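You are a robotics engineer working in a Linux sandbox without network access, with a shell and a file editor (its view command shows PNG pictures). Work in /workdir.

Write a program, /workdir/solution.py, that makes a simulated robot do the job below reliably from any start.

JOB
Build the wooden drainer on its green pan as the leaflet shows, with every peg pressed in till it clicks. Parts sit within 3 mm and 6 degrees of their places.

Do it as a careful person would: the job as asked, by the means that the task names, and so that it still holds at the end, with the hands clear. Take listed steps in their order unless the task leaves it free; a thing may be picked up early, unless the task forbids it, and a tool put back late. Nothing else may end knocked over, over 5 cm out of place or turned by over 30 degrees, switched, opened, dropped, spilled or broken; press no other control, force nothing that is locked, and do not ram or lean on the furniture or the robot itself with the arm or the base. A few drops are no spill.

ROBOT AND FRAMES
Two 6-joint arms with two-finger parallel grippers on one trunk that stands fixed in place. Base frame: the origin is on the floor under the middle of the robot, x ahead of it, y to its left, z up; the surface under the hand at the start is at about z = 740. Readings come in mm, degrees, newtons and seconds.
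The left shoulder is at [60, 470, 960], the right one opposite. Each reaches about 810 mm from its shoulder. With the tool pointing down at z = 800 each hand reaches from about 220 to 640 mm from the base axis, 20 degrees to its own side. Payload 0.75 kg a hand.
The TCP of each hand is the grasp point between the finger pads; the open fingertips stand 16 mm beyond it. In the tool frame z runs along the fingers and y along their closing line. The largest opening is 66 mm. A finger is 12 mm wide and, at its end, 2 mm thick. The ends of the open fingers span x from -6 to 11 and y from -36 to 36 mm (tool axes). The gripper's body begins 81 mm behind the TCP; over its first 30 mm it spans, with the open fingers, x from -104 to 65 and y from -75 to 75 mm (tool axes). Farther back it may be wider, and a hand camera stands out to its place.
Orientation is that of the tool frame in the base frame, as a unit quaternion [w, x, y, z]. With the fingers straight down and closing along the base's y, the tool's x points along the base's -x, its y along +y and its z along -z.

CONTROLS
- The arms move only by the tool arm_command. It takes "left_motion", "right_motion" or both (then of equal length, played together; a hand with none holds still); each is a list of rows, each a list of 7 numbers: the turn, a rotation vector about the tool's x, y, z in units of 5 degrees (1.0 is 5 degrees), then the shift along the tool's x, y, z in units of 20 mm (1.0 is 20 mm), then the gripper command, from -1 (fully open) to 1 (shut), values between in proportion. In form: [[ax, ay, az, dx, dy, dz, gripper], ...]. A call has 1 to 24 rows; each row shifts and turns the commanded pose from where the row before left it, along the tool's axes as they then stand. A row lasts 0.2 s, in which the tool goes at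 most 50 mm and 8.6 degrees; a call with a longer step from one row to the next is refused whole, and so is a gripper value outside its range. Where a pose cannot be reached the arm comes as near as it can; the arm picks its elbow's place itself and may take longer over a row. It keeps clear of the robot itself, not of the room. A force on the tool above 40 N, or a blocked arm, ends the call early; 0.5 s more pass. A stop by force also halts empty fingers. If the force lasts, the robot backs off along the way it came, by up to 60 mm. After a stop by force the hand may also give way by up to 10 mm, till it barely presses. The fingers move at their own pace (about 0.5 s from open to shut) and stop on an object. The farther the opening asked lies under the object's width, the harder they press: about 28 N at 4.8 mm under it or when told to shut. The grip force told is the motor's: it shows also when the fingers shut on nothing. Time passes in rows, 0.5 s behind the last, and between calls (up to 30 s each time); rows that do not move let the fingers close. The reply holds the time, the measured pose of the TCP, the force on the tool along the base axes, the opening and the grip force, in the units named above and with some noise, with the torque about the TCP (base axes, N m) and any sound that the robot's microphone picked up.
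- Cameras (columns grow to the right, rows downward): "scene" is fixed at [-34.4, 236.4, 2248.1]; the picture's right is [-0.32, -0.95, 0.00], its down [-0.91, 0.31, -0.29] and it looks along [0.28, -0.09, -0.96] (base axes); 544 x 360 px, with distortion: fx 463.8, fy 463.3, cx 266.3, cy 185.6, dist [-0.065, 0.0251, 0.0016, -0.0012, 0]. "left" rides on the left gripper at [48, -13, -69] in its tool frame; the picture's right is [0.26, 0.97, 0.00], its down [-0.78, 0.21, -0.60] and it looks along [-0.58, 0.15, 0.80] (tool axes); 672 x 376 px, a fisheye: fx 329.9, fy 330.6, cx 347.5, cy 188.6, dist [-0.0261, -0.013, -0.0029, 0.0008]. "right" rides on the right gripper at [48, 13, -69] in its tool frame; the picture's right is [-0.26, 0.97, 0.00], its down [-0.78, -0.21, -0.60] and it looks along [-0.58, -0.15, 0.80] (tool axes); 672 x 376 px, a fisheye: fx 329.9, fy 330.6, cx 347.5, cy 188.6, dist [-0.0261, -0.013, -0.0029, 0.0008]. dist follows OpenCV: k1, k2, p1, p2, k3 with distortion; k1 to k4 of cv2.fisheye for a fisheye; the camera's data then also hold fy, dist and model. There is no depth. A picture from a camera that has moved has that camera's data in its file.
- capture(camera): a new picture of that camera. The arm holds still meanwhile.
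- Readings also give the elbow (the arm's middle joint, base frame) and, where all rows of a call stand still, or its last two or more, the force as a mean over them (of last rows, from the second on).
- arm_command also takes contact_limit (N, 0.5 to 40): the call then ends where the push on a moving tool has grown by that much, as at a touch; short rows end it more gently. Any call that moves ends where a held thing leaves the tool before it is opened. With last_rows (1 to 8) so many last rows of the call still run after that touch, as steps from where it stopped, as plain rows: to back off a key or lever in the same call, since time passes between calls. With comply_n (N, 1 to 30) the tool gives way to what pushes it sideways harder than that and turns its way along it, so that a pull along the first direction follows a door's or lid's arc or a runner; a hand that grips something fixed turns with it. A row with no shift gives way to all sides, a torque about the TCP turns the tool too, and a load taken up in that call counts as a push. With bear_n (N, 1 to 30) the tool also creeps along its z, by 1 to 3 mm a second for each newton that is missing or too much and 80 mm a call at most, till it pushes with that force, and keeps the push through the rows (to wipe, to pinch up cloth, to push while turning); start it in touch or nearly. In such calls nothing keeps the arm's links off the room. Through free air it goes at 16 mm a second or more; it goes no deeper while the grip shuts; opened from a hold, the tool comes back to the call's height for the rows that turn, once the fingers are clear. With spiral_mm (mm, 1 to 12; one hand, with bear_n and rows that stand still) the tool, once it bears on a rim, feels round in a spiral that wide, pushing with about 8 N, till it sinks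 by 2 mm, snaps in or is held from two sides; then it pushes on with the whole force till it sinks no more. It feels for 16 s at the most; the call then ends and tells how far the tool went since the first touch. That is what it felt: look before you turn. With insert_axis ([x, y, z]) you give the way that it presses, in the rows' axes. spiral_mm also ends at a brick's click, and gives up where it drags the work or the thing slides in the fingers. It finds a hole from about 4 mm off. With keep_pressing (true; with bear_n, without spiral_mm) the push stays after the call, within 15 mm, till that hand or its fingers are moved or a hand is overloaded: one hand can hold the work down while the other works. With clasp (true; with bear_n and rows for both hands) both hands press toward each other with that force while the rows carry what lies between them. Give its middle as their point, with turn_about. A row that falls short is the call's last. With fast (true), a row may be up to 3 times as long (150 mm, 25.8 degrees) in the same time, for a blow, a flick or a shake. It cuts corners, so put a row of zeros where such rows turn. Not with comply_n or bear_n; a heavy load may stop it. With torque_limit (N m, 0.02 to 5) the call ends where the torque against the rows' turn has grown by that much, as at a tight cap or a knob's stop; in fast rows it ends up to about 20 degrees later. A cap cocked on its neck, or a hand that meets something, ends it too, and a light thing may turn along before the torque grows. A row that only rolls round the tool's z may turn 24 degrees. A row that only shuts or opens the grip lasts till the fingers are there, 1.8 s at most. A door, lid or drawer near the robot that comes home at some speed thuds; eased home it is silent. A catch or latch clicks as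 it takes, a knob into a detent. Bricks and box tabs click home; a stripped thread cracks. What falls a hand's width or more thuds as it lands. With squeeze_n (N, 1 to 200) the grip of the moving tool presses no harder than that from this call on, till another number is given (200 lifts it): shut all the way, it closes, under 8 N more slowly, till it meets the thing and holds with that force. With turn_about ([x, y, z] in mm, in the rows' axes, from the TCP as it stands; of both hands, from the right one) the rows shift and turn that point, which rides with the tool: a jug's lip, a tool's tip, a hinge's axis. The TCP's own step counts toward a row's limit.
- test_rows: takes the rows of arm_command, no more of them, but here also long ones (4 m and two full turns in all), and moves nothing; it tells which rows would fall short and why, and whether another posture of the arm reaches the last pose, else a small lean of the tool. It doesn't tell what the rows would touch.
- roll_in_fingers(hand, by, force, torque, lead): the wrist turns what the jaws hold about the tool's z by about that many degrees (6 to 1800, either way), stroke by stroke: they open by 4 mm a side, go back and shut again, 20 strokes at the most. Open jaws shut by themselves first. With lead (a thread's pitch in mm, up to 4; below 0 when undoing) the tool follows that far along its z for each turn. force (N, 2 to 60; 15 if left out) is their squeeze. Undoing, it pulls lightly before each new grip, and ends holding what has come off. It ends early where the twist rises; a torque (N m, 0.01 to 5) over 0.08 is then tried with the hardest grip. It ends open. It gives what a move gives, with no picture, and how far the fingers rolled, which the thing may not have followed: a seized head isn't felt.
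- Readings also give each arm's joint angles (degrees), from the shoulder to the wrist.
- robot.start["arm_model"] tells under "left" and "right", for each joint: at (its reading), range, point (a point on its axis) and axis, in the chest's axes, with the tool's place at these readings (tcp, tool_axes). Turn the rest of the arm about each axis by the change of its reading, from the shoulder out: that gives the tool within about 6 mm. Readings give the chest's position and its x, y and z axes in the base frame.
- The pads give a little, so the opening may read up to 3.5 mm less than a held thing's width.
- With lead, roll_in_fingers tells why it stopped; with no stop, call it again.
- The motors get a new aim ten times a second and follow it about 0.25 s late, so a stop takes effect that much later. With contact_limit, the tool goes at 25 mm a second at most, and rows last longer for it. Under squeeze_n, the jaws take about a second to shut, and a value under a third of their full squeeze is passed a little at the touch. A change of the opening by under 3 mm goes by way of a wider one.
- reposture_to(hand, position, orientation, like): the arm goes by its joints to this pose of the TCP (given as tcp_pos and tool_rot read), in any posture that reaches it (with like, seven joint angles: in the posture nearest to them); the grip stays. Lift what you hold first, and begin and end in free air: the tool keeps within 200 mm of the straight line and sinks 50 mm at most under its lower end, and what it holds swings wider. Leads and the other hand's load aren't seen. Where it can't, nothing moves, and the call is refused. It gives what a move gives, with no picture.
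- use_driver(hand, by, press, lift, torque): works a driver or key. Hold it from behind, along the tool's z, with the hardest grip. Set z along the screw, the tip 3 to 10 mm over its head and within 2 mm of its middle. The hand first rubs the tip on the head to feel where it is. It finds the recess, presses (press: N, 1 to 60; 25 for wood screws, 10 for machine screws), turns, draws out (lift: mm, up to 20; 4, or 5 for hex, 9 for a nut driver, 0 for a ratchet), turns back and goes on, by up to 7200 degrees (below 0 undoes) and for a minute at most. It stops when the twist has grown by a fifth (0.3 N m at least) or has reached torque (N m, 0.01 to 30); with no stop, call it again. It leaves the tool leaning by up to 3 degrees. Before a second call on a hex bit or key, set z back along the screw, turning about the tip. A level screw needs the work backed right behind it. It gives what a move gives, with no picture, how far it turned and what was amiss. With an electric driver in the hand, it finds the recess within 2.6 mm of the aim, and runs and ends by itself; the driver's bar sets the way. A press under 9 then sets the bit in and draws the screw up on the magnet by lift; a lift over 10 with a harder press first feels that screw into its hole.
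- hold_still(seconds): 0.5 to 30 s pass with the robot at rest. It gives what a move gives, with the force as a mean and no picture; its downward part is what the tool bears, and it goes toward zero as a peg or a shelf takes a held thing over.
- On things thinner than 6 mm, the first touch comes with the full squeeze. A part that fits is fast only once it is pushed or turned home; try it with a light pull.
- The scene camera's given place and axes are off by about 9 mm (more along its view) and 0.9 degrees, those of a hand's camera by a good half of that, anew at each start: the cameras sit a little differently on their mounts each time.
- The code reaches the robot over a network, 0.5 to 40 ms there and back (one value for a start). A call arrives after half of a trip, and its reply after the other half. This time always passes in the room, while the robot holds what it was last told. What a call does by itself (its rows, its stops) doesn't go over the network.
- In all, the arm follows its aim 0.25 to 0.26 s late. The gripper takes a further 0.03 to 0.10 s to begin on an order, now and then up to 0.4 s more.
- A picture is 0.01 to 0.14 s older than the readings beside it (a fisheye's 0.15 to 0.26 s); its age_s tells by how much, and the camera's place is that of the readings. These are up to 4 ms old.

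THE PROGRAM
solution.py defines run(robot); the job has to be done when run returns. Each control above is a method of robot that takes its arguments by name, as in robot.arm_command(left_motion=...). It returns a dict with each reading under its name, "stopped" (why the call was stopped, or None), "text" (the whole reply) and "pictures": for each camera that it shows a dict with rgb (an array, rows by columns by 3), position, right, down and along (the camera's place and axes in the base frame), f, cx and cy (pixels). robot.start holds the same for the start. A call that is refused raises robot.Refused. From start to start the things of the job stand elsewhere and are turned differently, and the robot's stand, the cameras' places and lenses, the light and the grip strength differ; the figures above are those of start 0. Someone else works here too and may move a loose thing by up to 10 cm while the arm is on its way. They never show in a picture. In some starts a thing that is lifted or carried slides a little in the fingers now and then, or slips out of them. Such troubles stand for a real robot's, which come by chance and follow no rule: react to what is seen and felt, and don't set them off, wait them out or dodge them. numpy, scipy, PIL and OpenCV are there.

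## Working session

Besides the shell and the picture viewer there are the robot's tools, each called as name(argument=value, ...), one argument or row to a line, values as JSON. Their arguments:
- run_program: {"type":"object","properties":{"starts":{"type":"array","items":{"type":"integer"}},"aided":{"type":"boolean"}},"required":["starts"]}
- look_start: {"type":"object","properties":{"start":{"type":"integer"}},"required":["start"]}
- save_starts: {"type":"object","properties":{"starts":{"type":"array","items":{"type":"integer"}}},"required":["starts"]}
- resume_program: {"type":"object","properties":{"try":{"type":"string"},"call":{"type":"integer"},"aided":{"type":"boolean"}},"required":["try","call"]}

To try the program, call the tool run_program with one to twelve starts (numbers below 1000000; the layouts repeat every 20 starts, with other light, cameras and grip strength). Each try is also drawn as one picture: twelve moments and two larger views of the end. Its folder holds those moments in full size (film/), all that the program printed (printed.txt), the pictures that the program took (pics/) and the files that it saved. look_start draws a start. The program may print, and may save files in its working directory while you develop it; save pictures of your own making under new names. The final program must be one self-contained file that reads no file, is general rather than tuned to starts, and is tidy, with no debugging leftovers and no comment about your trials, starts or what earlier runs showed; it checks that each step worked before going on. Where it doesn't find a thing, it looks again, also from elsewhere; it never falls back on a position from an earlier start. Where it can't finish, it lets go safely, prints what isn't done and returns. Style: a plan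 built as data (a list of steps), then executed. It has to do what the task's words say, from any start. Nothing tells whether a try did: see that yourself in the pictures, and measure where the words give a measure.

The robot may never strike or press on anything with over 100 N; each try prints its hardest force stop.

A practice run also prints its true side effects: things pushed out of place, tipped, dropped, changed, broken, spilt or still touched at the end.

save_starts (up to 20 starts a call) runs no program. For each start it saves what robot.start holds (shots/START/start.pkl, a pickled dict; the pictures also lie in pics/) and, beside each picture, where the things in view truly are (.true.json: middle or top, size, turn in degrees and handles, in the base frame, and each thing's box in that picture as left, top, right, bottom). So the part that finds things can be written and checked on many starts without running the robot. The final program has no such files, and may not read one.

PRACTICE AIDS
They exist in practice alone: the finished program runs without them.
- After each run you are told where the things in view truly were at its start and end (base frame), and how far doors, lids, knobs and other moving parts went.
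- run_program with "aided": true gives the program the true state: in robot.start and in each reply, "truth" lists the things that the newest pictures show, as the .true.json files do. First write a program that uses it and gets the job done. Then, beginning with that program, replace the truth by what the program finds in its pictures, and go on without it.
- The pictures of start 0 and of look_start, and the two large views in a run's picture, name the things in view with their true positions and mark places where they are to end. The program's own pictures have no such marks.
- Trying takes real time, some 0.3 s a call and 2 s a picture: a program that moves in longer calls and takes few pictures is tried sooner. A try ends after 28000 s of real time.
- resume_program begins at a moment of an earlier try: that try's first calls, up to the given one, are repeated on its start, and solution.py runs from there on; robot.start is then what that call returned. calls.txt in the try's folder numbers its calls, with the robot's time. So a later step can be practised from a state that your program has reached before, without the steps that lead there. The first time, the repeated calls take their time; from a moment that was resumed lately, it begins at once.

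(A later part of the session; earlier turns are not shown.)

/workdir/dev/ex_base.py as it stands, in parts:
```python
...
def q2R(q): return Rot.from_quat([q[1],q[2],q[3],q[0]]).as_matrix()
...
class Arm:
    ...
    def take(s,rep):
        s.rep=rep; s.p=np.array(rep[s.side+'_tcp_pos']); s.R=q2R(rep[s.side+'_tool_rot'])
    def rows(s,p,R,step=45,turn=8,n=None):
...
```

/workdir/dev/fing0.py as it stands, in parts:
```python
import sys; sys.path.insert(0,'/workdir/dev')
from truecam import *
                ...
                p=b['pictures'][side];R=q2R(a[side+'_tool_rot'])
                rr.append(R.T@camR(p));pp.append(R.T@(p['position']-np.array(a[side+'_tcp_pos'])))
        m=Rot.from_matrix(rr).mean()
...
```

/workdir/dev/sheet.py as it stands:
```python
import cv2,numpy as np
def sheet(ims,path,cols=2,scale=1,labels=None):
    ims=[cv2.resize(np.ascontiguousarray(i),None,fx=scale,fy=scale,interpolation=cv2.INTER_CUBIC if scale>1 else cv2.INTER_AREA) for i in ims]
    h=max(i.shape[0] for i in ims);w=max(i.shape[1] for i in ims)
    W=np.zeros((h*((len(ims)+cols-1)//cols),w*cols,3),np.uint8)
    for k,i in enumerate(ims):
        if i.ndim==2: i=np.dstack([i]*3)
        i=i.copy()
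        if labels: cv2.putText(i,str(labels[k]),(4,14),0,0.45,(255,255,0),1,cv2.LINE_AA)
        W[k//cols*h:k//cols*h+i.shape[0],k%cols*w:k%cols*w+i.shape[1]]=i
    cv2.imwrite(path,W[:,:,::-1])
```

```bash
cd /workdir; mkdir -p src; cat > src/a_geometry.py <<'E'
import itertools
from collections import namedtuple

import cv2
import numpy as np
from scipy.spatial.transform import Rotation


# ---------------------------------------------------------------- geometry
# Lengths are in mm and angles in degrees; a pose is a 4 x 4 matrix.

RAD = np.pi / 180
EX, EY, EZ = np.eye(3)
SIDES = ("left", "right")
OTHER = {"left": "right", "right": "left"}
DOWN = np.diag([-1.0, 1.0, -1.0])
TABLE = 740.0


def norm(v):
    return np.linalg.norm(v, axis=-1)


def unit(v):
    v = np.asarray(v, float)
    return v / (norm(v)[..., None] + 1e-12)


def wrap(angle, period=360.0):
    return (angle + period / 2) % period - period / 2


def turn(vector):
    return cv2.Rodrigues(np.asarray(vector, float) * RAD)[0]


def turn_of(matrix):
    return Rotation.from_matrix(matrix[:3, :3]).as_rotvec(degrees=True)


def rx(angle):
    return turn(EX * angle)


def ry(angle):
    return turn(EY * angle)


def rz(angle):
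    return turn(EZ * angle)


def pose(rotation=None, position=(0, 0, 0)):
    out = np.eye(4)
    if rotation is not None:
        out[:3, :3] = rotation
    out[:3, 3] = position
    return out


def inverse(frame):
    return pose(frame[:3, :3].T, -frame[:3, :3].T @ frame[:3, 3])


def apply(frame, points):
    return np.asarray(points, float) @ frame[:3, :3].T + frame[:3, 3]


def shifted(frame, offset):
    return pose(frame[:3, :3], frame[:3, 3] + offset)


def nudged(frame, step):
    """The pose turned about its origin by step[:3] and shifted by step[3:]."""
    return pose(turn(step[:3]) @ frame[:3, :3], frame[:3, 3] + step[3:])


def gap(source, target):
    """The step that nudges source onto target."""
    return np.r_[turn_of(target[:3, :3] @ source[:3, :3].T), target[:3, 3] - source[:3, 3]]


def skew(v):
    return np.cross(np.eye(3), np.asarray(v)[..., None, :])


def heading(v):
    return np.degrees(np.arctan2(v[1], v[0]))


def angle_between(a, b):
    return np.degrees(np.arccos(np.clip(unit(a) @ unit(b), -1, 1)))


def swing(a, b):
    """The shortest rotation that takes direction a to direction b."""
    return turn(unit(np.cross(a, b)) * angle_between(a, b))
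E
cat > src/b_shapes.py <<'E'
# ---------------------------------------------------------------- shapes

class Shape:
    """A body as sampled edges, to match with pictures, and as solids, to hide things."""

    def __init__(self):
        self.boxes, self.rods = [], []
        self.samples = np.zeros((0, 8))

    def path(self, corners, weight=1.0, dark=0.0, spacing=2.0):
        """Adds edges; with dark, their left side (seen from outside) is the darker one."""
        corners = np.asarray(corners, float)
        for a, b in zip(corners, corners[1:]):
            n = int(norm(b - a) / spacing + 0.77) or 1
            rows = np.zeros((n, 8))
            rows[:, :3] = a + np.outer((np.arange(n) + 0.5) / n, b - a)
            rows[:, 3:] = *(b - a) / n, weight, dark
            self.samples = np.vstack([self.samples, rows])

    def ring(self, x, y, z, radius, weight=1.0, dark=0.0):
        a = np.linspace(0, 2 * np.pi, 25)
        self.path(np.c_[x + radius * np.cos(a), y + radius * np.sin(a), z + 0 * a], weight, dark)

    def outline(self, half_x, half_y, z, radius, weight=1.0):
        corners = []
        for k, (sx, sy) in enumerate([(1, 1), (-1, 1), (-1, -1), (1, -1)]):
            for a in np.linspace(k, k + 1, 4) * np.pi / 2:
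                corners.append((sx * (half_x - radius) + radius * np.cos(a),
                                sy * (half_y - radius) + radius * np.sin(a), z))
        self.path(corners + corners[:1], weight)

    def prism(self, profile, y0, y1, weight=1.0):
        for y in (y0, y1):
            self.path([(x, y, z) for x, z in profile + profile[:1]], weight)
        for x, z in profile:
            self.path([(x, y0, z), (x, y1, z)], weight)

    def solid(self, low, high):
        self.boxes.append((np.minimum(low, high), np.maximum(low, high)))

    def rib(self, x, y, half_x, half_y, z0, z1, weight):
        self.solid((x - half_x, y - half_y, z0), (x + half_x, y + half_y, z1))
        profile = [(x - half_x, z0), (x + half_x, z0), (x + half_x, z1), (x - half_x, z1)]
        self.prism(profile, y - half_y, y + half_y, weight)

    def edges(self, eye):
        """Rows of point, tangent, weight and dark side, for a viewer at eye."""
        return np.vstack([self.samples] + [rod_outline(*rod, eye) for rod in self.rods])

    def hides(self, eye, points, slack=0.25):
        ray = points - eye
        hidden = np.zeros(len(points), bool)
        per_mm = 1 / np.where(abs(ray) < 1e-9, 1e-9, ray)
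        for low, high in self.boxes:
            a, b = (low + slack - eye) * per_mm, (high - slack - eye) * per_mm
            enter, leave = np.minimum(a, b).max(1), np.maximum(a, b).min(1)
            hidden |= (enter < leave) & (enter < 1) & (leave > 0)
        for x, y, z0, z1 in self.rods:
            aside = np.array([x, y]) - eye[:2]
            square = (ray[:, :2] ** 2).sum(1) + 1e-9
            middle = ray[:, :2] @ aside / square
            spread = middle ** 2 - (aside @ aside - (PEG_RADIUS - slack) ** 2) / square
            half = np.sqrt(np.maximum(spread, 0))
            a, b = (z0 + PEG_ROUND - eye[2]) * per_mm[:, 2], (z1 - PEG_ROUND - eye[2]) * per_mm[:, 2]
            enter = np.maximum(middle - half, np.minimum(a, b))
            leave = np.minimum(middle + half, np.maximum(a, b))
            hidden |= (enter < leave) & (enter < 1) & (leave > 0)
        return hidden


def rod_outline(x, y, z0, z1, eye):
    """The outline of an upright peg with rounded ends."""
    aside = eye - (x, y, eye[2])
    facing = np.arctan2(aside[1], aside[0])
    graze = np.arccos(min(1.0, PEG_RADIUS / (norm(aside) + 1e-9)))
    heights = np.linspace(z0 + PEG_ROUND + 1, z1 - PEG_ROUND - 1, int((z1 - z0) / 2.1))
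    parts = []
    for a in (facing - graze, facing + graze):
        rows = np.tile([x + PEG_RADIUS * np.cos(a), y + PEG_RADIUS * np.sin(a), 0, 0, 0, 2, 1, 0], (len(heights), 1))
        rows[:, 2] = heights
        parts.append(rows)
    a = np.arange(24) * np.pi / 12
    outward, along = np.c_[np.cos(a), np.sin(a), 0 * a], np.c_[-np.sin(a), np.cos(a), 0 * a]
    for z, sign in ((z0 + PEG_ROUND, -1), (z1 - PEG_ROUND, 1)):
        centres = outward * (PEG_RADIUS - PEG_ROUND) + (x, y, z)
        normals = unit(np.cross(along, centres - eye))
        normals *= np.sign((normals * outward).sum(1))[:, None]
        rows = np.c_[centres + PEG_ROUND * normals, 1.4 * along, 2 + 0 * a, 0 * a]
        parts.append(rows[normals[:, 2] * sign > 0])
    return np.vstack(parts)
E
cat > dev/dims.py <<'E'
D=dict(pa=175,pb=102,pz=13.5,pr=12,qa=175,qb=102,qz=1,floor=3,ribz=9,b0=-131,b1=62,ribx=11.5,ribt=1.5,riby=55,ribl=12,stopy=90.5,stopl=6,
 potx=135,pribx=30.5,priby=35,pribl=12,pendy=57.5,pendl=20,pribz=9,
 npitch=62,nw=10.5,nd=8,bw=9,bl=88,bh=26,rw=10,rl=125,rh=24,rnx=96.5,rnw=9.5,rnd=6,hp=36,gp=72,hr=6.4,
 ta=55,tb=28,tz=85,tr=4,tw=2.5,ua=55,ub=28,uz=0.5,gx=3.8,gt=1,gy=21,gz=83,
 dw=24.5,dt=2,dr=9,dh=100,stz=22,tall=130,pegr=6,pegro=2.5,tx=96,
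 fnx=5,ffx=-5,fny=0,ffy=0,fix=-26,fiy=0,fox=14,foy=24,ffz=16)
def shapes(D,G):
    Shape=G['Shape'];d=type('d',(),D);import numpy as np
    G['PEG_RADIUS']=d.pegr;G['PEG_ROUND']=d.pegro
    S={}
    s=S['pan']=Shape()
    s.outline(d.pa,d.pb,d.pz,d.pr);s.outline(d.qa,d.qb,d.qz,d.pr,.5)
    s.solid((-171,-98,0),(171,98,d.floor))
    for k in(-1,1):
        s.solid((k*172,-97,0),(k*174,97,13));s.solid((-170,k*99,0),(170,k*101,13))
        for b in(d.b0,d.b1):
            s.rib(b,k*d.stopy,d.stopl,d.ribt,d.floor,d.ribz,.5)
            for j in(-1,1): s.rib(b+j*d.ribx,k*d.riby,d.ribt,d.ribl,d.floor,d.ribz,.5)
        s.rib(d.potx,k*d.pendy,d.pendl,d.ribt,d.floor,d.pribz,.5)
        for j in(-1,1): s.rib(d.potx+j*d.pribx,k*d.priby,d.ribt,d.pribl,d.floor,d.pribz,.5)
    s=S['bearer']=Shape();h=d.bh/2
    pr=[(d.bl,h),(d.bl,-h),(-d.bl,-h),(-d.bl,h)];xs=[-d.bl]
    for c in(-d.npitch,0,d.npitch):
        pr+=[(c-d.nw,h),(c-d.nw,h-d.nd),(c+d.nw,h-d.nd),(c+d.nw,h)];xs+=[c-d.nw,c+d.nw]
    xs+=[d.bl];s.prism(pr,-d.bw,d.bw);s.solid((-d.bl,-d.bw,-h),(d.bl,d.bw,h-d.nd))
    for a,b in zip(xs[::2],xs[1::2]): s.solid((a,-d.bw,-h),(b,d.bw,h))
    for n,holes in(('plate',np.arange(-2,3)*d.hp),('glass',np.arange(-1,2)*d.gp)):
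        s=S[n]=Shape();h=d.rh/2
        pr=[(d.rl,-h),(d.rl,h),(-d.rl,h),(-d.rl,-h)];xs=[-d.rl]
        for c in(-d.rnx,d.rnx):
            pr+=[(c-d.rnw,-h),(c-d.rnw,-h+d.rnd),(c+d.rnw,-h+d.rnd),(c+d.rnw,-h)];xs+=[c-d.rnw,c+d.rnw]
        xs+=[d.rl];s.prism(pr,-d.rw,d.rw);s.solid((-d.rl,-d.rw,-h+d.rnd),(d.rl,d.rw,h))
        for a,b in zip(xs[::2],xs[1::2]): s.solid((a,-d.rw,-h),(b,d.rw,h))
        for x in holes: s.ring(x,0,h,d.hr,2,1)
    s=S['pot']=Shape()
    s.outline(d.ta,d.tb,d.tz-42.5,d.tr);s.outline(d.ta-d.tw,d.tb-d.tw,d.tz-42.5,2,.5);s.outline(d.ua,d.ub,d.uz-42.5,d.tr)
    s.solid((-53,-26,-42),(53,26,-40))
    for k in(-1,1):
        s.solid((k*52.7,-26,-42),(k*54.5,26,42));s.solid((-53,k*25.7,-42),(53,k*27.5,42))
    s=S['divider']=Shape()
    a=np.linspace(0,np.pi/2,5);arc=list(zip(d.dw-d.dr+d.dr*np.cos(a),d.dh-50-d.dr+d.dr*np.sin(a)))
    pr=[(d.dw,-38)]+arc+[(-x,z) for x,z in arc[::-1]]+[(-d.dw,-38)]
    for y in(-d.dt,d.dt): s.path([(x,y,z) for x,z in pr])
    s.solid((-d.dw,-d.dt,-50),(d.dw,d.dt,43));s.solid((-18,-d.dt,-50),(18,d.dt,d.dh-50))
    s=S['stand']=Shape()
    for i in range(5):
        for x in(0,48): s.rods.append((x,-46*i,d.stz,84))
        if i<3: s.rods.append((d.tx,-46*i,d.stz,d.tall))
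    for k in(-1,1):
        s=S['finger',k]=Shape()
        pts=[(d.fix,k*d.fiy,-34),(d.ffx,k*d.ffy,d.ffz),(d.fnx,k*d.fny,16),(d.fox,k*d.foy,-34)]
        pts[3]=np.array(pts[2])*.15+np.array(pts[3])*.85
        s.path(pts,1,k,spacing=1.03)
    return S
E
cat > src/c_view.py <<'E'
# ---------------------------------------------------------------- pictures

FINGER_HULLS = [
    [(5, 0, 16), (-5, 0, 16), (5, 1.5, 16), (-5, 1.5, 16), (15, 5, -37), (14, 25, -35), (-26, 0, -34), (-26, 24, -34)],
    [(x, y, z) for x, z in ((15, -34), (20, -37), (24, -43), (24, -51), (19, -58), (0, -62)) for y in (6, 36)],
    [(x, y, z) for x, z in ((0, -34), (-26, -34), (-40, -62), (0, -62)) for y in (0, 34)],
]
BINS = 8


class View:
    """One picture with its lens."""

    def __init__(self, camera, data):
        self.camera, self.data = camera, data
        u, _, v = np.linalg.svd(np.array([data["right"], data["down"], data["along"]], float).T)
        self.told = pose(u @ v, data["position"])
        self.rgb = cv2.GaussianBlur(np.asarray(data["rgb"], np.float32), (0, 0), 0.7)
        self.height, self.width = self.rgb.shape[:2]
        self.clear = np.zeros((self.height, self.width), np.uint8)
        self.clear[3:-3, 3:-3] = 1
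        self.fisheye = data.get("model") == "fisheye"
        if self.fisheye:
            v, u = np.mgrid[:self.height, :self.width]
            self.clear[np.hypot(u - data["cx"], v - data["cy"]) > data["f"]] = 0
        self.maps = {}

    def project(self, points):
        """Pixels of points given in the camera's frame."""
        x, y, z = points[..., 0], points[..., 1], points[..., 2]
        k = self.data["dist"]
        if self.fisheye:
            r = np.hypot(x, y) + 1e-9
            t = np.minimum(np.arctan2(r, z), 1.5)
            s = t * t
            scale = t * (1 + s * (k[0] + s * (k[1] + s * (k[2] + s * k[3])))) / r
            x, y = x * scale, y * scale
        else:
            x, y = x / z, y / z
            s = x * x + y * y
            scale = 1 + s * (k[0] + s * (k[1] + s * k[4]))
            x, y = (x * scale + 2 * k[2] * x * y + k[3] * (s + 2 * x * x),
                    y * scale + 2 * k[3] * x * y + k[2] * (s + 2 * y * y))
        return np.stack([self.data["cx"] + self.data["f"] * x, self.data["cy"] + self.data["fy"] * y], -1)

    def pixels(self, uv):
        return (np.clip(uv[..., 1] + 0.5, 0, self.height - 1).astype(int),
                np.clip(uv[..., 0] + 0.5, 0, self.width - 1).astype(int))

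    def shows(self, uv):
        return self.clear[self.pixels(uv)] > 0

    def colours(self, uv):
        uv = np.asarray(uv, np.float32)
        return cv2.remap(self.rgb, uv[..., 0], uv[..., 1], cv2.INTER_CUBIC, borderMode=cv2.BORDER_REPLICATE)

    def cover(self, corners, margin=4):
        """Marks the convex body with these corners (camera frame) as hiding what lies behind it."""
        share = np.linspace(0, 1, 5)[:, None, None, None]
        points = (corners[:, None] * share + corners[None] * (1 - share)).reshape(-1, 3)
        points = points[points[:, 2] > 0.15 * norm(points)]
        if len(points) > 2:
            hull = cv2.convexHull(np.round(self.project(points)).astype(np.int32))
            cv2.fillConvexPoly(self.clear, hull, 0)
            cv2.polylines(self.clear, [hull], True, 0, 2 * margin)

    def edge_map(self, reach):
        """For each edge direction, how clear an edge lies within about reach pixels."""
        if 0 not in self.maps:
            gx, gy = (cv2.Scharr(self.rgb, -1, *d) / 32 for d in ((1, 0), (0, 1)))
            level = cv2.GaussianBlur(self.rgb.mean(2), (0, 0), 2)
            layers = []
            for a in np.arange(BINS) * np.pi / BINS:
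                c, s = float(np.cos(a)), float(np.sin(a))
                along = np.zeros((7, 7), np.float32)
                for t in np.linspace(-2.5, 2.5, 11):
                    along[round(3 + t * c), round(3 - t * s)] += 1 / 11
                across = norm(cv2.filter2D(gx * c + gy * s, -1, along))
                layers.append(clarity(across - 0.7 * cv2.filter2D(norm(gy * c - gx * s), -1, along), level))
            self.maps[0] = np.array(layers) * self.clear
        if reach not in self.maps:
            disc = cv2.getStructuringElement(cv2.MORPH_ELLIPSE, (2 * reach - 1, 2 * reach - 1))
            layers = [cv2.GaussianBlur(cv2.dilate(m, disc), (0, 0), 0.6 * reach) for m in self.maps[0]]
            size = (8 * reach + 9,) * 2
            self.maps[reach] = np.array([m - 0.7 * cv2.blur(m, size) for m in layers]) * self.clear
        return self.maps[reach]

    def edges_near(self, uv, normals, dark, reach, most=4):
        """Offsets along the normals of the clearest edges, and how clear they are."""
        steps = np.arange(-2 * reach - 2, 2 * reach + 3) / 2
        line = uv[:, None] + steps[None, :, None] * normals[:, None]
        aside = 1.5 * normals[:, None, ::-1] * (1, -1)
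        one, middle, two = (self.colours(line + k * aside) for k in (-1, 0, 1))
        profile = (one + middle + two) / 3
        slope = profile[:, 2:] - profile[:, :-2]
        size = norm(slope)
        a, b, c = size[:, :-2], size[:, 1:-1], size[:, 2:]
        clear = clarity(b - 0.7 * norm(one - two)[:, 2:-2] / 3, profile[:, 2:-2].mean(2))
        clear *= (b > a) & (b >= c) & self.shows(line[:, 2:-2])
        clear *= slope[:, 1:-1].sum(2) * dark[:, None] <= 0
        clear *= np.minimum(1, 2 * b / (cv2.dilate(b, np.ones((1, 13), np.uint8)) + 1e-6)) ** 2
        offsets = steps[2:-2] + 0.25 * (a - c) / np.minimum(a - 2 * b + c, -1e-6)
        best = np.argsort(-clear, axis=1)[:, :most]
        clear = np.take_along_axis(clear, best, 1)
        return np.where(clear > 0, np.take_along_axis(offsets, best, 1), 0), clear


def clarity(slope, level):
    ratio = np.maximum(slope, 0) / (2.0 + 0.035 * level)
    return ratio ** 2 / (1 + ratio ** 2)


def direction_bins(normals):
    return np.round(np.arctan2(normals[..., 1], normals[..., 0]) * BINS / np.pi).astype(int) % BINS


def match(offsets, clear, blur):
    """Weighs the candidate edges by their nearness: the mean offset and the trust in it."""
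    odds = clear * np.exp(-0.5 * (offsets / blur) ** 2)
    total = odds.sum(1)
    return (odds * offsets).sum(1) / (total + 1e-9), total / (total + 0.15)
E
cat > dev/cal.py <<'E'
import sys,pickle,json,time; sys.path.insert(0,'/workdir/dev')
for f in('a_geometry','b_shapes','c_view'): exec(open(f'/workdir/src/{f}.py').read())
from sheet import sheet
from dims import D,shapes
import ex_base as xb
np.set_printoptions(suppress=True,precision=2,linewidth=200)
S=shapes(D,globals())
def things_of(truth):
    T=[];peg=False
    for t in truth:
        n=t['name'];c=np.array(t['centre'])
        if t['tilt']: continue
        if 'pan' in n: T.append(['pan',pose(rz(t['yaw']),c-[0,0,7])])
        elif 'bearer' in n: T.append(['bearer',pose(rz(t['yaw']+90),c)])
        elif 'rail' in n: T.append([n.split()[0],pose(rz(t['yaw']),c)])
        elif 'cutlery' in n: T.append(['pot',pose(rz(t['yaw']+90),c+[0,0,.5])])
        elif 'divider' in n: T.append(['divider',pose(rz(t['yaw']),c)]);T.append(['stand',pose(None,[c[0]-205,c[1]+30,740])])
    return T
def mask(v,eye,w):
    for k in(-1,1):
        for h in FINGER_HULLS: v.cover(apply(inverse(eye),(np.array(h)+[0,w/2,0])*[1,k,1]))
def samples(v,cam,things,S,occ=True):
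    out=[];ci=inverse(cam)
    for i,(n,T) in enumerate(things):
        e=S[n].edges(apply(inverse(T),cam[:3,3]));X=apply(T,e[:,:3]);uv=v.project(apply(ci,X))
        ok=v.shows(uv)
        if n=='stand': ok&=e[:,2]>30
        idx=np.nonzero(ok)[0]
        if occ:
            for m,U in things:
                if len(idx): Ui=inverse(U);idx=idx[~S[m].hides(apply(Ui,cam[:3,3]),apply(Ui,X[idx]))]
        t=v.project(apply(ci@T,e[idx,:3]+e[idx,3:6]*.1))-uv[idx];L=norm(t)*10
        out.append(np.c_[X[idx],uv[idx],unit(t[:,::-1]*(1,-1)),e[idx,6]*np.minimum(L/4,1),e[idx,7],idx*0+i,idx])
    return np.vstack(out)
def dpix(v,cam,X):
    ci=inverse(cam);u=v.project(apply(ci,X))
    return np.stack([(v.project(apply(ci,X+.01*e))-u)/.01 for e in np.eye(3)],-1)
def jac(G,X,o): return np.concatenate([-G@skew(X-o)*RAD,G],-1)
def icp(v,cam,things,S,cam0,sig,sched=((8,4),(5,2),(3,1),(2,.7)),occ=True):
    for reach,blur in sched:
        s=samples(v,cam,things,S,occ)
        if len(s)<10: return cam,0,0
        J=-np.einsum('ni,nij->nj',s[:,5:7],jac(dpix(v,cam,s[:,:3]),s[:,:3],cam[:3,3]))
        off,cl=v.edges_near(s[:,3:5],s[:,5:7],s[:,8],reach);x=np.zeros(6);x0=gap(cam0,cam)
        for it in range(6):
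            r,t=match(off-(J@x)[:,None],cl,blur);w=t*s[:,7]/blur**2/4
            x=x+np.linalg.solve((J.T*w)@J+np.diag(1/sig**2),J.T@(w*r)-(x0+x)/sig**2)
        cam=nudged(cam,x)
    return cam,(t*s[:,7]).sum()/s[:,7].sum(),s[:,7].sum()
def search(v,cam,things,S,sig,occ=True,n=6000,top=4):
    rng=np.random.default_rng(0)
    c=v.clear;v.clear=np.ones_like(c);v.clear[[0,-1]]=0;v.clear[:,[0,-1]]=0;s=samples(v,cam,things,S,occ);v.clear=c
    s=s[rng.choice(len(s),300,p=s[:,7]/s[:,7].sum())]
    J=-jac(dpix(v,cam,s[:,:3]),s[:,:3],cam[:3,3]);b=direction_bins(s[:,5:7])
    H=rng.normal(size=(n,6))*sig
    for reach,k in((8,.25),(4,.1),(2,.05),(2,0)):
        sc=v.edge_map(reach)[(b,)+v.pixels(s[:,3:5]+np.einsum('nij,hj->hni',J,H,optimize=True))].mean(1)
        H=H[np.argsort(-sc)[:40]]
        if k: H=np.repeat(H,60,0);H=H+rng.normal(size=H.shape)*sig*k
    return max((icp(v,nudged(cam,h),things,S,cam,sig,occ=occ) for h in H[:top*10:10]),key=lambda r:r[1])
def draw(v,cam,things,S,sc=2,occ=True):
    im=(255*(v.data['rgb']/255.)**.7).astype(np.uint8);im[v.clear==0,2]=150
    im=cv2.resize(im,None,fx=sc,fy=sc,interpolation=cv2.INTER_CUBIC)
    s=samples(v,cam,things,S,occ)
    if len(s):
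        off,cl=v.edges_near(s[:,3:5],s[:,5:7],s[:,8],2);r,t=match(off,cl,.7)
        for u,k in zip(s[:,3:5],t): im[int((u[1]+.5)*sc),int((u[0]+.5)*sc)]=(0,255,0) if k>.4 else (255,0,0)
    return im
def fingers(w): return [[('finger',k),pose(None,[0,k*w/2,0])] for k in(-1,1)]
def toolpose(rep,side): return pose(xb.q2R(rep[side+'_tool_rot']),rep[side+'_tcp_pos'])
E
cat > dev/cal1.py <<'E'
exec(open('dev/cal.py').read())
ims=[];E={}
for s in range(20):
    d=pickle.load(open(f'shots/{s}/start.pkl','rb'));o=''
    for side in SIDES:
        v=View(side,d['pictures'][side]);e0=inverse(toolpose(d,side))@v.told;w=d[side+'_gripper_width']
        e,sc,n=search(v,e0,fingers(w),S,np.array([.4,.4,.4,3.5,3.5,3.5]),False)
        o+=f' {e0[:3,3].round(0)} {gap(e0,e).round(1)} {sc:.2f}';E[s,side]=(e0,e)
        if s==13:
            a=draw(v,e,fingers(w),S,1,False);mask(v,e,w);ims+=[a,draw(v,e,fingers(w),S,1,False)]
    print(s,o)
sheet(ims,'view/a.png',2);pickle.dump(E,open('data/eyes.pkl','wb'))
E
time python3 dev/cal1.py
```

```text
0  [ 47. -13. -69.] [ 0.1  0.5 -0.1 -0.8 -1.1 -1.7] 0.23 [ 49.  13. -68.] [ 0.1  0.1 -0.  -2.9 -3.9  0.3] 0.12
1  [ 48. -13. -69.] [ 0.   0.   0.2  0.6 -0.8  3.9] 0.13 [ 47.  13. -68.] [ 0.  -0.1  0.1 -6.1  0.4  3.8] 0.15
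2  [ 47. -13. -69.] [-0.1 -0.1 -0.  -0.8 -2.  -2.2] 0.11 [ 48.  12. -68.] [-0.1 -0.   0.1 -4.2  0.1 -1.6] 0.08
3  [ 50. -13. -67.] [ -0.5   0.2  -0.1 -11.6   2.1  -6.5] 0.37 [ 47.  13. -69.] [ -0.3  -0.2   0.2  -7.4  -1.8 -10.2] 0.28
4  [ 48. -13. -69.] [-0.2 -0.1  0.3 -0.1  0.6  2.2] 0.16 [ 48.  12. -68.] [-0.  -0.1 -0.2 -2.3  5.  -4.7] 0.20
5  [ 47. -12. -69.] [-0.  -0.1 -0.2  2.1  5.  -6.7] 0.12 [ 48.  13. -69.] [ 0.1 -0.1 -0.1 -3.6 -0.4 -2.2] 0.09
6  [ 48. -12. -69.] [ 0.   0.   0.  -0.9  1.9  3.8] 0.12 [ 48.  12. -68.] [ 0.1  0.   0.1 -3.  -6.9  1.8] 0.12
7  [ 48. -12. -69.] [ 0.1  0.1 -0.1 -4.6 -0.8  1.9] 0.16 [ 47.  13. -69.] [-0.7  0.1  0.3 -8.   3.1  2.9] 0.13
8  [ 48. -13. -69.] [ 0.1  0.4 -0.3 -6.7  0.8  0.1] 0.24 [ 48.  12. -69.] [-0.3 -0.2  0.1 -1.4  8.4 -5.5] 0.18
9  [ 47. -13. -69.] [-0.2  0.2 -0.1  2.2  5.5 -5.5] 0.23 [ 49.  12. -69.] [-0.2 -0.1  0.2 -5.1 -1.  -1.7] 0.10
10  [ 48. -12. -69.] [-0.   0.  -0.2 -5.7  4.9 -7.2] 0.24 [ 47.  12. -69.] [  0.1  -0.2   0.1 -11.   -3.1  -5.8] 0.11
11  [ 48. -13. -69.] [-0.1  0.1 -0.  -7.2  4.2 -4.7] 0.16 [ 48.  12. -68.] [-0.   0.1  0.3 -5.3  0.  -1.3] 0.15
12  [ 48. -13. -69.] [-0.1  0.1  0.2 -0.2  2.5 -0.5] 0.16 [ 48.  13. -68.] [-0.4  0.1 -0.1 -2.4  0.1  1.8] 0.18
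13  [ 48. -12. -69.] [-0.1 -0.1 -0.1 -6.3  2.6 -3.8] 0.16 [ 47.  12. -68.] [-0.2  0.  -0.1 -4.8  3.   0.5] 0.22
14  [ 44. -12. -64.] [-0.1  0.2  0.2  1.8  1.9  0.1] 0.10 [ 48.  13. -68.] [-0.1  0.  -0.  -7.8 -0.9 -1. ] 0.07
15  [ 48. -13. -69.] [ 0.1  0.1 -0.2 -8.  -3.9 -5.9] 0.23 [ 48.  14. -68.] [ 0.   0.1  0.1 -7.  -2.3  2.7] 0.09
16  [ 48. -13. -69.] [-0.  -0.2 -0.3 -9.9 -0.8 -2.5] 0.16 [ 47.  13. -68.] [-0.1  0.1  0.5 -5.7 -2.2  2.7] 0.13
17  [ 48. -13. -69.] [-0.3 -0.   0.3  0.1 -2.4 -3.5] 0.20 [ 47.  13. -69.] [-0.   0.1  0.1 -5.5 -3.3  0.7] 0.23
18  [ 47. -13. -69.] [-0.4  0.1  0.1 -3.1  2.7 -6.6] 0.19 [ 48.  12. -68.] [ 0.1 -0.1 -0.  -5.8 -3.9  4.7] 0.14
19  [ 48. -13. -69.] [-0.5  0.   0.5 -8.7  3.2  1.9] 0.20 [ 48.  13. -69.] [-0.3  0.1  0.  -5.8 -0.6  1. ] 0.09
real	0m10.783s
user	0m17.701s
sys	0m0.563s
```

View /workdir/view/a.png

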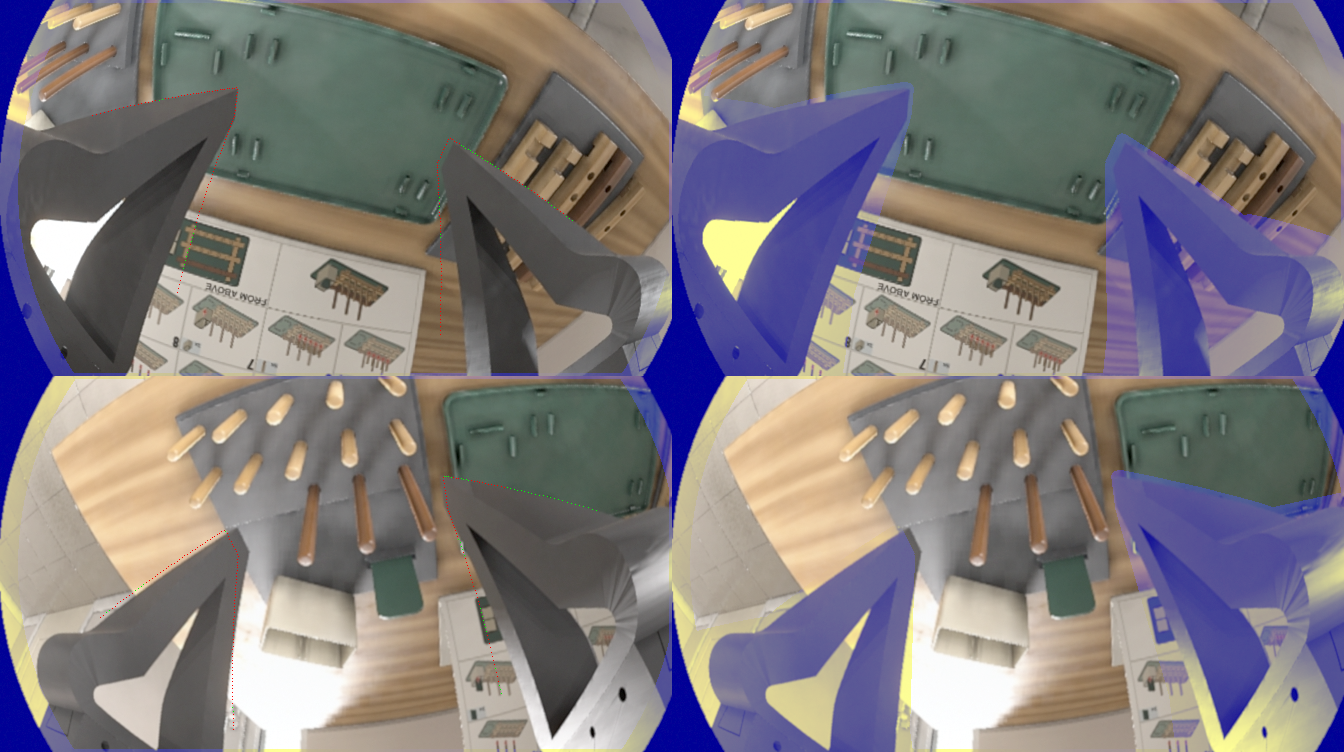

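```bash
cd /workdir; python3 - <<'E'
s=open('dev/dims.py').read()
s=s.replace("s.path(pts,1,k,spacing=1.03)","s.path(pts,1,-k,spacing=1.03)").replace("fiy=0","fiy=6,fmx=-15.5,fmy=3").replace("pts=[(d.fix,k*d.fiy,-34),","pts=[(d.fix,k*d.fiy,-34),(d.fmx,k*d.fmy,-9),").replace("pts[3]=np.array(pts[2])*.15+np.array(pts[3])*.85","pts[4]=np.array(pts[3])*.15+np.array(pts[4])*.85")
open('dev/dims.py','w').write(s)
E
cat >> dev/cal.py <<'E'
def bundle(groups,D,keys,sigD,sig,sched,occ=True,sigT=None):
    # groups: dict(cam,cam0,views=[(v,things)]); things with 3rd entry = id of a free pose
    D0=dict(D);G=globals()
    free={}
    for g in groups:
        for v,th in g['views']:
            for t in th:
                if len(t)>2: free.setdefault(id(t),(len(free),t))
    nk=len(keys);nt=nk+6*len(free)
    for reach,blur in sched:
        S=shapes(D,G);N=nt+6*len(groups);A=np.zeros((N,N));b=np.zeros(N);st=[]
        Sk=[shapes(dict(D,**{k:D[k]+1e-4}),G) for k in keys];shapes(D,G)
        for gi,g in enumerate(groups):
            cam=g['cam'];sl=slice(nt+6*gi,nt+6*gi+6);g['sc']=[]
            for v,th in g['views']:
                s=samples(v,cam,th,S,occ)
                if len(s)<5: continue
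                Gn=np.einsum('ni,nij->nj',s[:,5:7],dpix(v,cam,s[:,:3]))
                J=np.zeros((len(s),nt+6));J[:,nt:]=-jac(Gn[:,None],s[:,:3],cam[:3,3])[:,0]
                for i,t in enumerate(th):
                    n,T=t[:2];m=s[:,9]==i;idx=s[m,10].astype(int);eye=apply(inverse(T),cam[:3,3]);e=S[n].edges(eye)
                    if len(t)>2: o=nk+6*free[id(t)][0];J[m,o:o+6]=jac(Gn[m,None],s[m,:3],T[:3,3])[:,0]
                    for j,k in enumerate(keys):
                        if S[n].rods and k not in('pegr','pegro','tall','tx'): continue
                        G['PEG_RADIUS']=D['pegr']+1e-4*(k=='pegr');G['PEG_ROUND']=D['pegro']+1e-4*(k=='pegro')
                        e2=Sk[j][n].edges(eye);G['PEG_RADIUS']=D['pegr'];G['PEG_ROUND']=D['pegro']
                        if len(e2)==len(e): J[m,j]=(((e2-e)[idx,:3]@T[:3,:3].T)*Gn[m]).sum(1)/1e-4
                off,cl=v.edges_near(s[:,3:5],s[:,5:7],s[:,8],reach);r,t=match(off,cl,blur);w=t*s[:,7]/min(blur,1)**2/4
                ix=np.r_[:nt,sl];A[np.ix_(ix,ix)]+=(J.T*w)@J;b[ix]+=J.T@(w*r);g['sc'].append((t*s[:,7]).sum()/s[:,7].sum());st.append(np.sqrt((w*r*r).sum()/w.sum()))
            A[sl,sl]+=np.diag(1/sig**2);b[sl]-=gap(g['cam0'],cam)/sig**2
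        for j,k in enumerate(keys): A[j,j]+=1/sigD**2;b[j]-=(D[k]-D0[k])/sigD**2
        for i,t in free.values():
            sl=slice(nk+6*i,nk+6*i+6);sg=sigT(t[0]);A[sl,sl]+=np.diag(1/sg**2);b[sl]-=gap(t[2],t[1])/sg**2
        x=np.linalg.solve(A,b)
        for j,k in enumerate(keys): D[k]+=x[j]
        for i,t in free.values(): t[1]=nudged(t[1],x[nk+6*i:nk+6*i+6])
        for gi,g in enumerate(groups): g['cam']=nudged(g['cam'],x[nt+6*gi:nt+6*gi+6])
    C=np.sqrt(np.diag(np.linalg.inv(A)))
    print('rms',np.nanmean(st).round(3),'score',np.mean([np.mean(g['sc']) for g in groups]).round(3),' '.join(f'{k}={D[k]:.2f}({C[j]:.1f})' for j,k in enumerate(keys)))
    return shapes(D,G)
E
cat > dev/cal1.py <<'E'
exec(open('dev/cal.py').read())
groups=[];sig=np.array([.35,.35,.35,3.,3.,3.])
for s in (10,13,14):
    for side in SIDES:
        log=pickle.load(open(f'data/tour{s}_{side}.pkl','rb'));d=log[0][2]
        e0=inverse(toolpose(d,side))@View(side,d['pictures'][side]).told
        vs=[(View(side,b['pictures'][side]),fingers(a[side+'_gripper_width'])) for t,a,b in log if t=='fing' and side in b['pictures']][:5]
        e=search(vs[0][0],e0,vs[0][1],S,sig,False)[0]
        groups.append(dict(cam=e,cam0=e0,views=vs,n=(s,side)))
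keys=['fnx','ffx','fny','ffy','fix','fiy','fmx','fmy','fox','foy','ffz']
S=bundle(groups,D,keys,5,sig,[(10,6)]*4+[(6,3)]*4+[(3,1)]*5,False)
for g in groups: print(g['n'],gap(g['cam0'],g['cam']),np.round(g['sc'],2))
pickle.dump({g['n']:(g['cam0'],g['cam']) for g in groups},open('data/eyes.pkl','wb'))
for s in range(20):
    d=pickle.load(open(f'shots/{s}/start.pkl','rb'))
    for side in SIDES:
        v=View(side,d['pictures'][side]);e0=inverse(toolpose(d,side))@v.told;w=d[side+'_gripper_width']
        e,sc,n=search(v,e0,fingers(w),S,sig*1.3,False);v.maps={}
        groups.append(dict(cam=e,cam0=e0,views=[(v,fingers(w))],n=(s,side)))
S=bundle(groups,D,keys,5,sig,[(6,3)]*2+[(3,1)]*5,False)
pickle.dump({g['n']:(g['cam0'],g['cam']) for g in groups[:6]},open('data/eyes.pkl','wb'))
X=np.array([gap(g['cam0'],g['cam']) for g in groups[6:]]);print(X.mean(0),X.std(0),abs(X).max(0),np.round([g['sc'][0] for g in groups[6:]],2))
for g in groups:
    if g['n'][0] in(10,13,14): print(g['n'],gap(g['cam0'],g['cam']))
ims=[]
for g in groups[2:4]:
    for v,th in g['views'][::4]:
        a=draw(v,g['cam'],th,S,1,False);mask(v,g['cam'],th[1][1][1,3]*2);a[(v.clear==0)&(a[...,1]!=255),2]=150;ims.append(a)
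sheet(ims,'view/a.png',2)
E
time python3 dev/cal1.py
```

```text
rms 0.456 score 0.738 fnx=7.89(1.1) ffx=-2.11(1.1) fny=0.18(0.1) ffy=-0.08(0.1) fix=-20.29(1.1) fiy=5.03(0.1) fmx=-11.11(1.1) fmy=2.43(0.1) fox=17.19(1.1) foy=24.35(0.4) ffz=15.20(0.4)
(10, 'left') [-0.29  0.02  0.21 -4.7   6.19  0.71] [0.84 0.86 0.85 0.84 0.84]
(10, 'right') [-0.67 -0.18 -0.26 -8.26 -2.03  0.23] [0.8  0.8  0.82 0.77 0.77]
(13, 'left') [-0.   -0.29 -0.37 -3.53  1.7  -1.9 ] [0.71 0.82 0.73 0.74 0.73]
(13, 'right') [ 0.13 -0.12  0.19  1.55  3.13 -6.93] [0.69 0.67 0.77 0.67 0.79]
(14, 'left') [  0.09   0.27  -0.22  11.29  -2.09 -16.13] [0.8  0.81 0.77 0.76 0.75]
(14, 'right') [ 0.04 -0.04  0.81 -3.21  3.77 -3.8 ] [0.43 0.46 0.67 0.67 0.51]
rms 0.386 score 0.714 fnx=8.89(0.4) ffx=-1.07(0.5) fny=0.29(0.1) ffy=-0.12(0.1) fix=-19.06(0.5) fiy=4.95(0.1) fmx=-9.98(0.5) fmy=2.42(0.0) fox=18.28(0.4) foy=24.11(0.3) ffz=14.99(0.3)
[-0.07 -0.   -0.06 -0.08 -0.19 -0.94] [0.22 0.2  0.32 3.88 2.71 4.31] [ 0.56  0.54  0.9   7.28  7.53 10.06] [0.64 0.81 0.71 0.76 0.8  0.8  0.36 0.65 0.56 0.7  0.68 0.83 0.69 0.8  0.66 0.8  0.62 0.72 0.64 0.81 0.72 0.86 0.72 0.8  0.74 0.79 0.67 0.66 0.66 0.75 0.58 0.75 0.78 0.82 0.38 0.57 0.77 0.83 0.65
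 0.71]
(10, 'left') [-0.27  0.04  0.22 -3.66  6.23  0.6 ]
(10, 'right') [-0.69 -0.18 -0.27 -7.21 -2.06  0.11]
(13, 'left') [ 0.03 -0.26 -0.35 -2.5   1.76 -2.03]
(13, 'right') [ 0.11 -0.09  0.18  2.57  3.07 -7.05]
(14, 'left') [  0.13   0.33  -0.19  12.28  -2.   -16.29]
(14, 'right') [-0.33 -0.37  0.18 -0.29  3.58 -6.66]
(10, 'left') [-0.27  0.06  0.19 -3.81  6.15  0.89]
(10, 'right') [-0.42 -0.14 -0.17 -7.28 -1.6   0.21]
(13, 'left') [ 0.04 -0.15 -0.31 -2.66  1.83 -2.01]
(13, 'right') [ 0.15  0.02 -0.58  0.43 -0.53 -0.49]
(14, 'left') [ 0.28  0.09 -0.9   7.17 -4.58 -4.11]
(14, 'right') [-0.23 -0.24  0.25 -0.49  3.88 -6.64]
real	0m18.697s
user	0m26.553s
sys	0m1.155s
```

View /workdir/view/a.png

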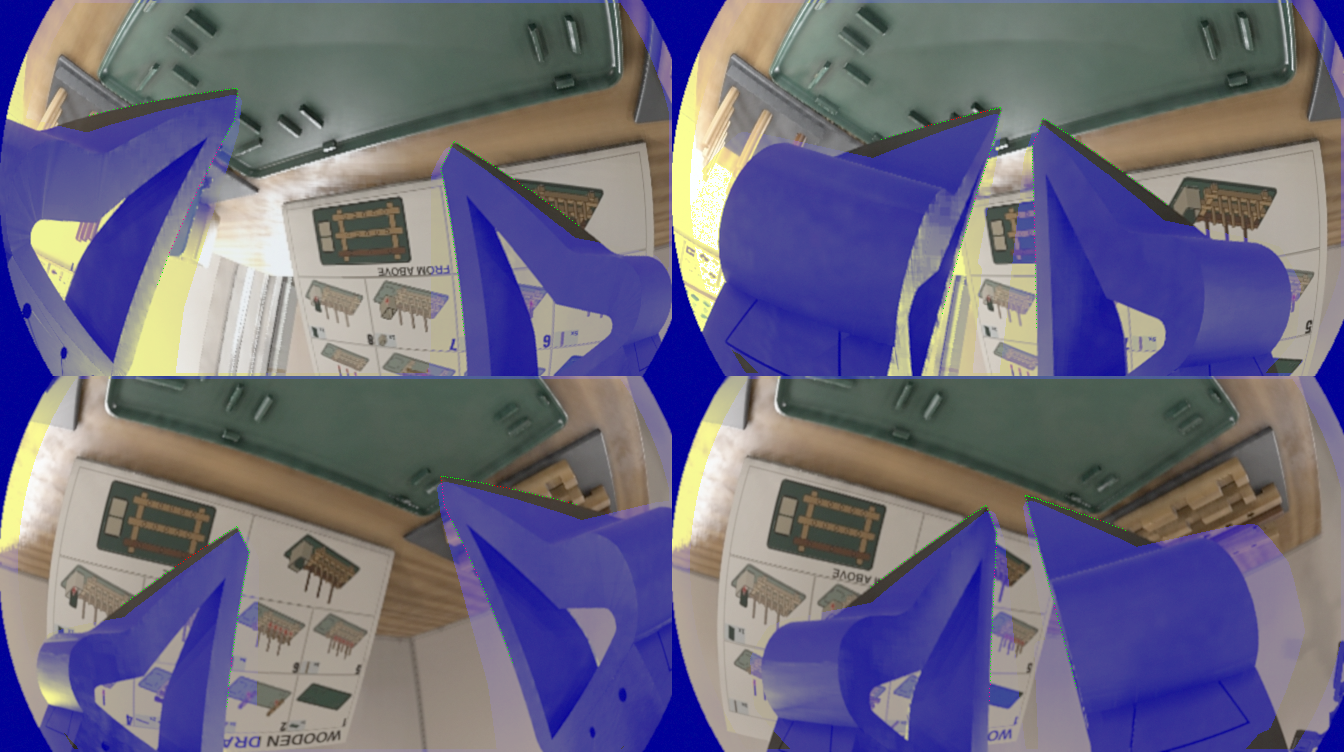

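```bash
cd /workdir; python3 - <<'E'
import re
s=open('dev/dims.py').read()
s=re.sub(r" fnx=5.*\)\n"," fnx=8.9,ffx=-1.1,fny=.29,ffy=-.12,fix=-19.06,fiy=4.95,fmx=-10,fmy=2.42,fox=18.28,foy=24.11,ffz=15)\n",s)
open('dev/dims.py','w').write(s)
s=open('src/c_view.py').read()
a=s.index('FINGER_HULLS');b=s.index('BINS = 8')
s=s[:a]+'''FINGER_HULLS = [
    [(9, 0, 16), (-1, 0, 15), (19, 5, -37), (18.5, 24.5, -35), (-19, 5, -34), (-19, 24, -34)],
    [(x, y, z) for x, z in ((17, -33), (21, -37), (26, -43), (27, -51), (22, -58), (4, -62)) for y in (6, 33)],
    [(x, y, z) for x, z in ((4, -34), (-19, -34), (-30, -66), (20, -66)) for y in (5, 40)],
]
'''+s[b:]
open('src/c_view.py','w').write(s)
E
cat > dev/cal2.py <<'E'
exec(open('dev/cal.py').read())
E=pickle.load(open('data/eyes.pkl','rb'))
groups=[];sig=np.array([2.5,2.5,2.5,8,8,8.])
for s in (10,13,14):
    th=None
    for side in SIDES:
        log=pickle.load(open(f'data/tour{s}_{side}.pkl','rb'))
        if th is None:
            th=things_of(log[0][2]['truth'])
            for t in th: t.append(t[1].copy())
        if s==10: log+=[('tour',a,b) for t,a,b in pickle.load(open('data/parts10.pkl','rb')) if t not in('leaf','scene')]
        e0,e=E[s,side];o=[]
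        for t,a,b in log:
            if t!='tour' or side not in b['pictures']: continue
            v=View(side,b['pictures'][side]);mask(v,e,66);c0=v.told@inverse(e0)@e
            c,sc,n=search(v,c0,[t[:2] for t in th],S,sig);v.maps={}
            groups.append(dict(cam=c,cam0=c0,views=[(v,th)],n=(s,side),rep=a,e=e,sc=[sc]));o.append(round(sc,2))
        print(s,side,np.array(o))
for g in groups: g['views']=[(g['views'][0][0].data|{'rgb':cv2.imencode('.png',g['views'][0][0].data['rgb'])[1]},g['views'][0][1])]
pickle.dump(groups,open('/tmp/groups.pkl','wb'))
E
sed -i 's/for i,(n,T) in enumerate(things):/for i,(n,T,*_) in enumerate(things):/; s/for m,U in things:/for m,U,*_ in things:/' dev/cal.py
cat >> dev/cal.py <<'E'
def loadg(f):
    G=pickle.load(open(f,'rb'))
    for g in G:
        d,th=g['views'][0];v=View(g['n'][1],d|{'rgb':cv2.imdecode(d['rgb'],1)});mask(v,g['e'],66);g['raw']=d;g['views']=[(v,th)]
    return G
def saveg(G,f): pickle.dump([dict(g,views=[(g['raw'],g['views'][0][1])]) for g in G],open(f,'wb'))
E
time python3 dev/cal2.py
cat > dev/cal3.py <<'E'
exec(open('dev/cal.py').read())
G=[g for g in loadg('/tmp/groups.pkl') if g['sc'][0]>.33];print(len(G))
sig=np.array([2.5,2.5,2.5,8,8,8.])
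keys=[k for k in D if k[0]!='f' and k not in('stz','gx','gt','gy','gz','bl','rl')]+['floor']
sigT=lambda n:np.array([.003]*6) if n=='stand' else np.array([.02,.02,.3,.3,.3,.05]) if n!='divider' else np.array([1,1,1,.5,.5,.05])
S=bundle(G,D,keys,2,sig,[(4,2)]*3+[(3,1)]*3+[(2,.7)]*3,True,sigT)
saveg(G,'/tmp/groups2.pkl');pickle.dump(D,open('data/D.pkl','wb'))
E
time python3 dev/cal3.py
```

```text
10 left [0.66 0.71 0.75 0.58 0.73 0.66 0.65 0.72 0.72 0.59 0.71 0.69 0.61 0.71 0.66 0.68 0.71 0.69 0.62 0.68 0.65 0.61 0.7  0.7  0.68 0.64 0.65 0.71 0.71 0.74 0.82 0.81 0.81 0.78]
10 right [0.68 0.76 0.69 0.73 0.71 0.72 0.69 0.76 0.69 0.68 0.72 0.75 0.72 0.7  0.68 0.67 0.68 0.71 0.72 0.7  0.72 0.68 0.72 0.72 0.64 0.69 0.71 0.72 0.75 0.76 0.76]
13 left [0.61 0.71 0.77 0.63 0.73 0.7  0.64 0.74 0.72 0.6  0.67 0.74 0.64 0.71 0.69 0.64 0.76 0.74 0.61 0.7  0.68 0.65 0.67 0.74]
13 right [0.6  0.69 0.65 0.61 0.74 0.67 0.69 0.7  0.6  0.66 0.71 0.71 0.6  0.74 0.65 0.68 0.73 0.61 0.65 0.74 0.67 0.68 0.68 0.66]
14 left [0.65 0.68 0.72 0.62 0.71 0.67 0.62 0.68 0.71 0.58 0.67 0.7  0.57 0.7  0.7  0.64 0.65 0.66 0.57 0.72 0.67 0.56 0.64 0.7 ]
14 right [0.64 0.73 0.63 0.63 0.72 0.7  0.63 0.67 0.67 0.66 0.68 0.69 0.67 0.71 0.62 0.65 0.73 0.68 0.66 0.71 0.73 0.63 0.73 0.67]
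161
rms 0.472 score 0.743 pa=174.23(0.0) pb=100.62(0.0) pz=13.04(0.1) pr=10.35(0.2) qa=173.41(1.4) qb=100.41(1.4) qz=1.85(0.7) ribz=10.19(0.1) b0=-130.33(0.0) b1=60.56(0.0) ribx=11.92(0.0) ribt=1.08(0.0) riby=54.80(0.1) ribl=11.94(0.1) stopy=90.75(0.1) stopl=6.09(0.1) potx=133.17(0.0) pribx=31.20(0.0) priby=34.26(0.1) pribl=11.97(0.1) pendy=57.92(0.0) pendl=20.17(0.1) pribz=10.32(0.1) npitch=62.14(0.0) nw=10.47(0.0) nd=10.17(0.0) bw=8.98(0.0) bh=25.34(0.0) rw=10.12(0.0) rh=23.20(0.0) rnx=95.18(0.1) rnw=9.40(0.1) rnd=7.67(0.1) hp=36.10(0.0) gp=72.22(0.1) hr=6.13(0.0) ta=53.42(0.1) tb=26.12(0.0) tz=86.03(0.1) tr=4.59(0.4) tw=0.04(0.1) ua=54.88(0.2) ub=28.34(0.2) uz=2.95(0.2) dw=24.26(0.0) dt=0.04(0.0) dr=11.77(0.2) dh=100.08(0.1) tall=133.14(0.1) pegr=5.94(0.0) pegro=3.30(0.2) tx=95.87(0.0) floor=3.83(0.1)
real	2m11.446s
user	2m39.308s
sys	0m3.645s

real	1m29.638s
user	2m50.225s
sys	0m0.652s
```

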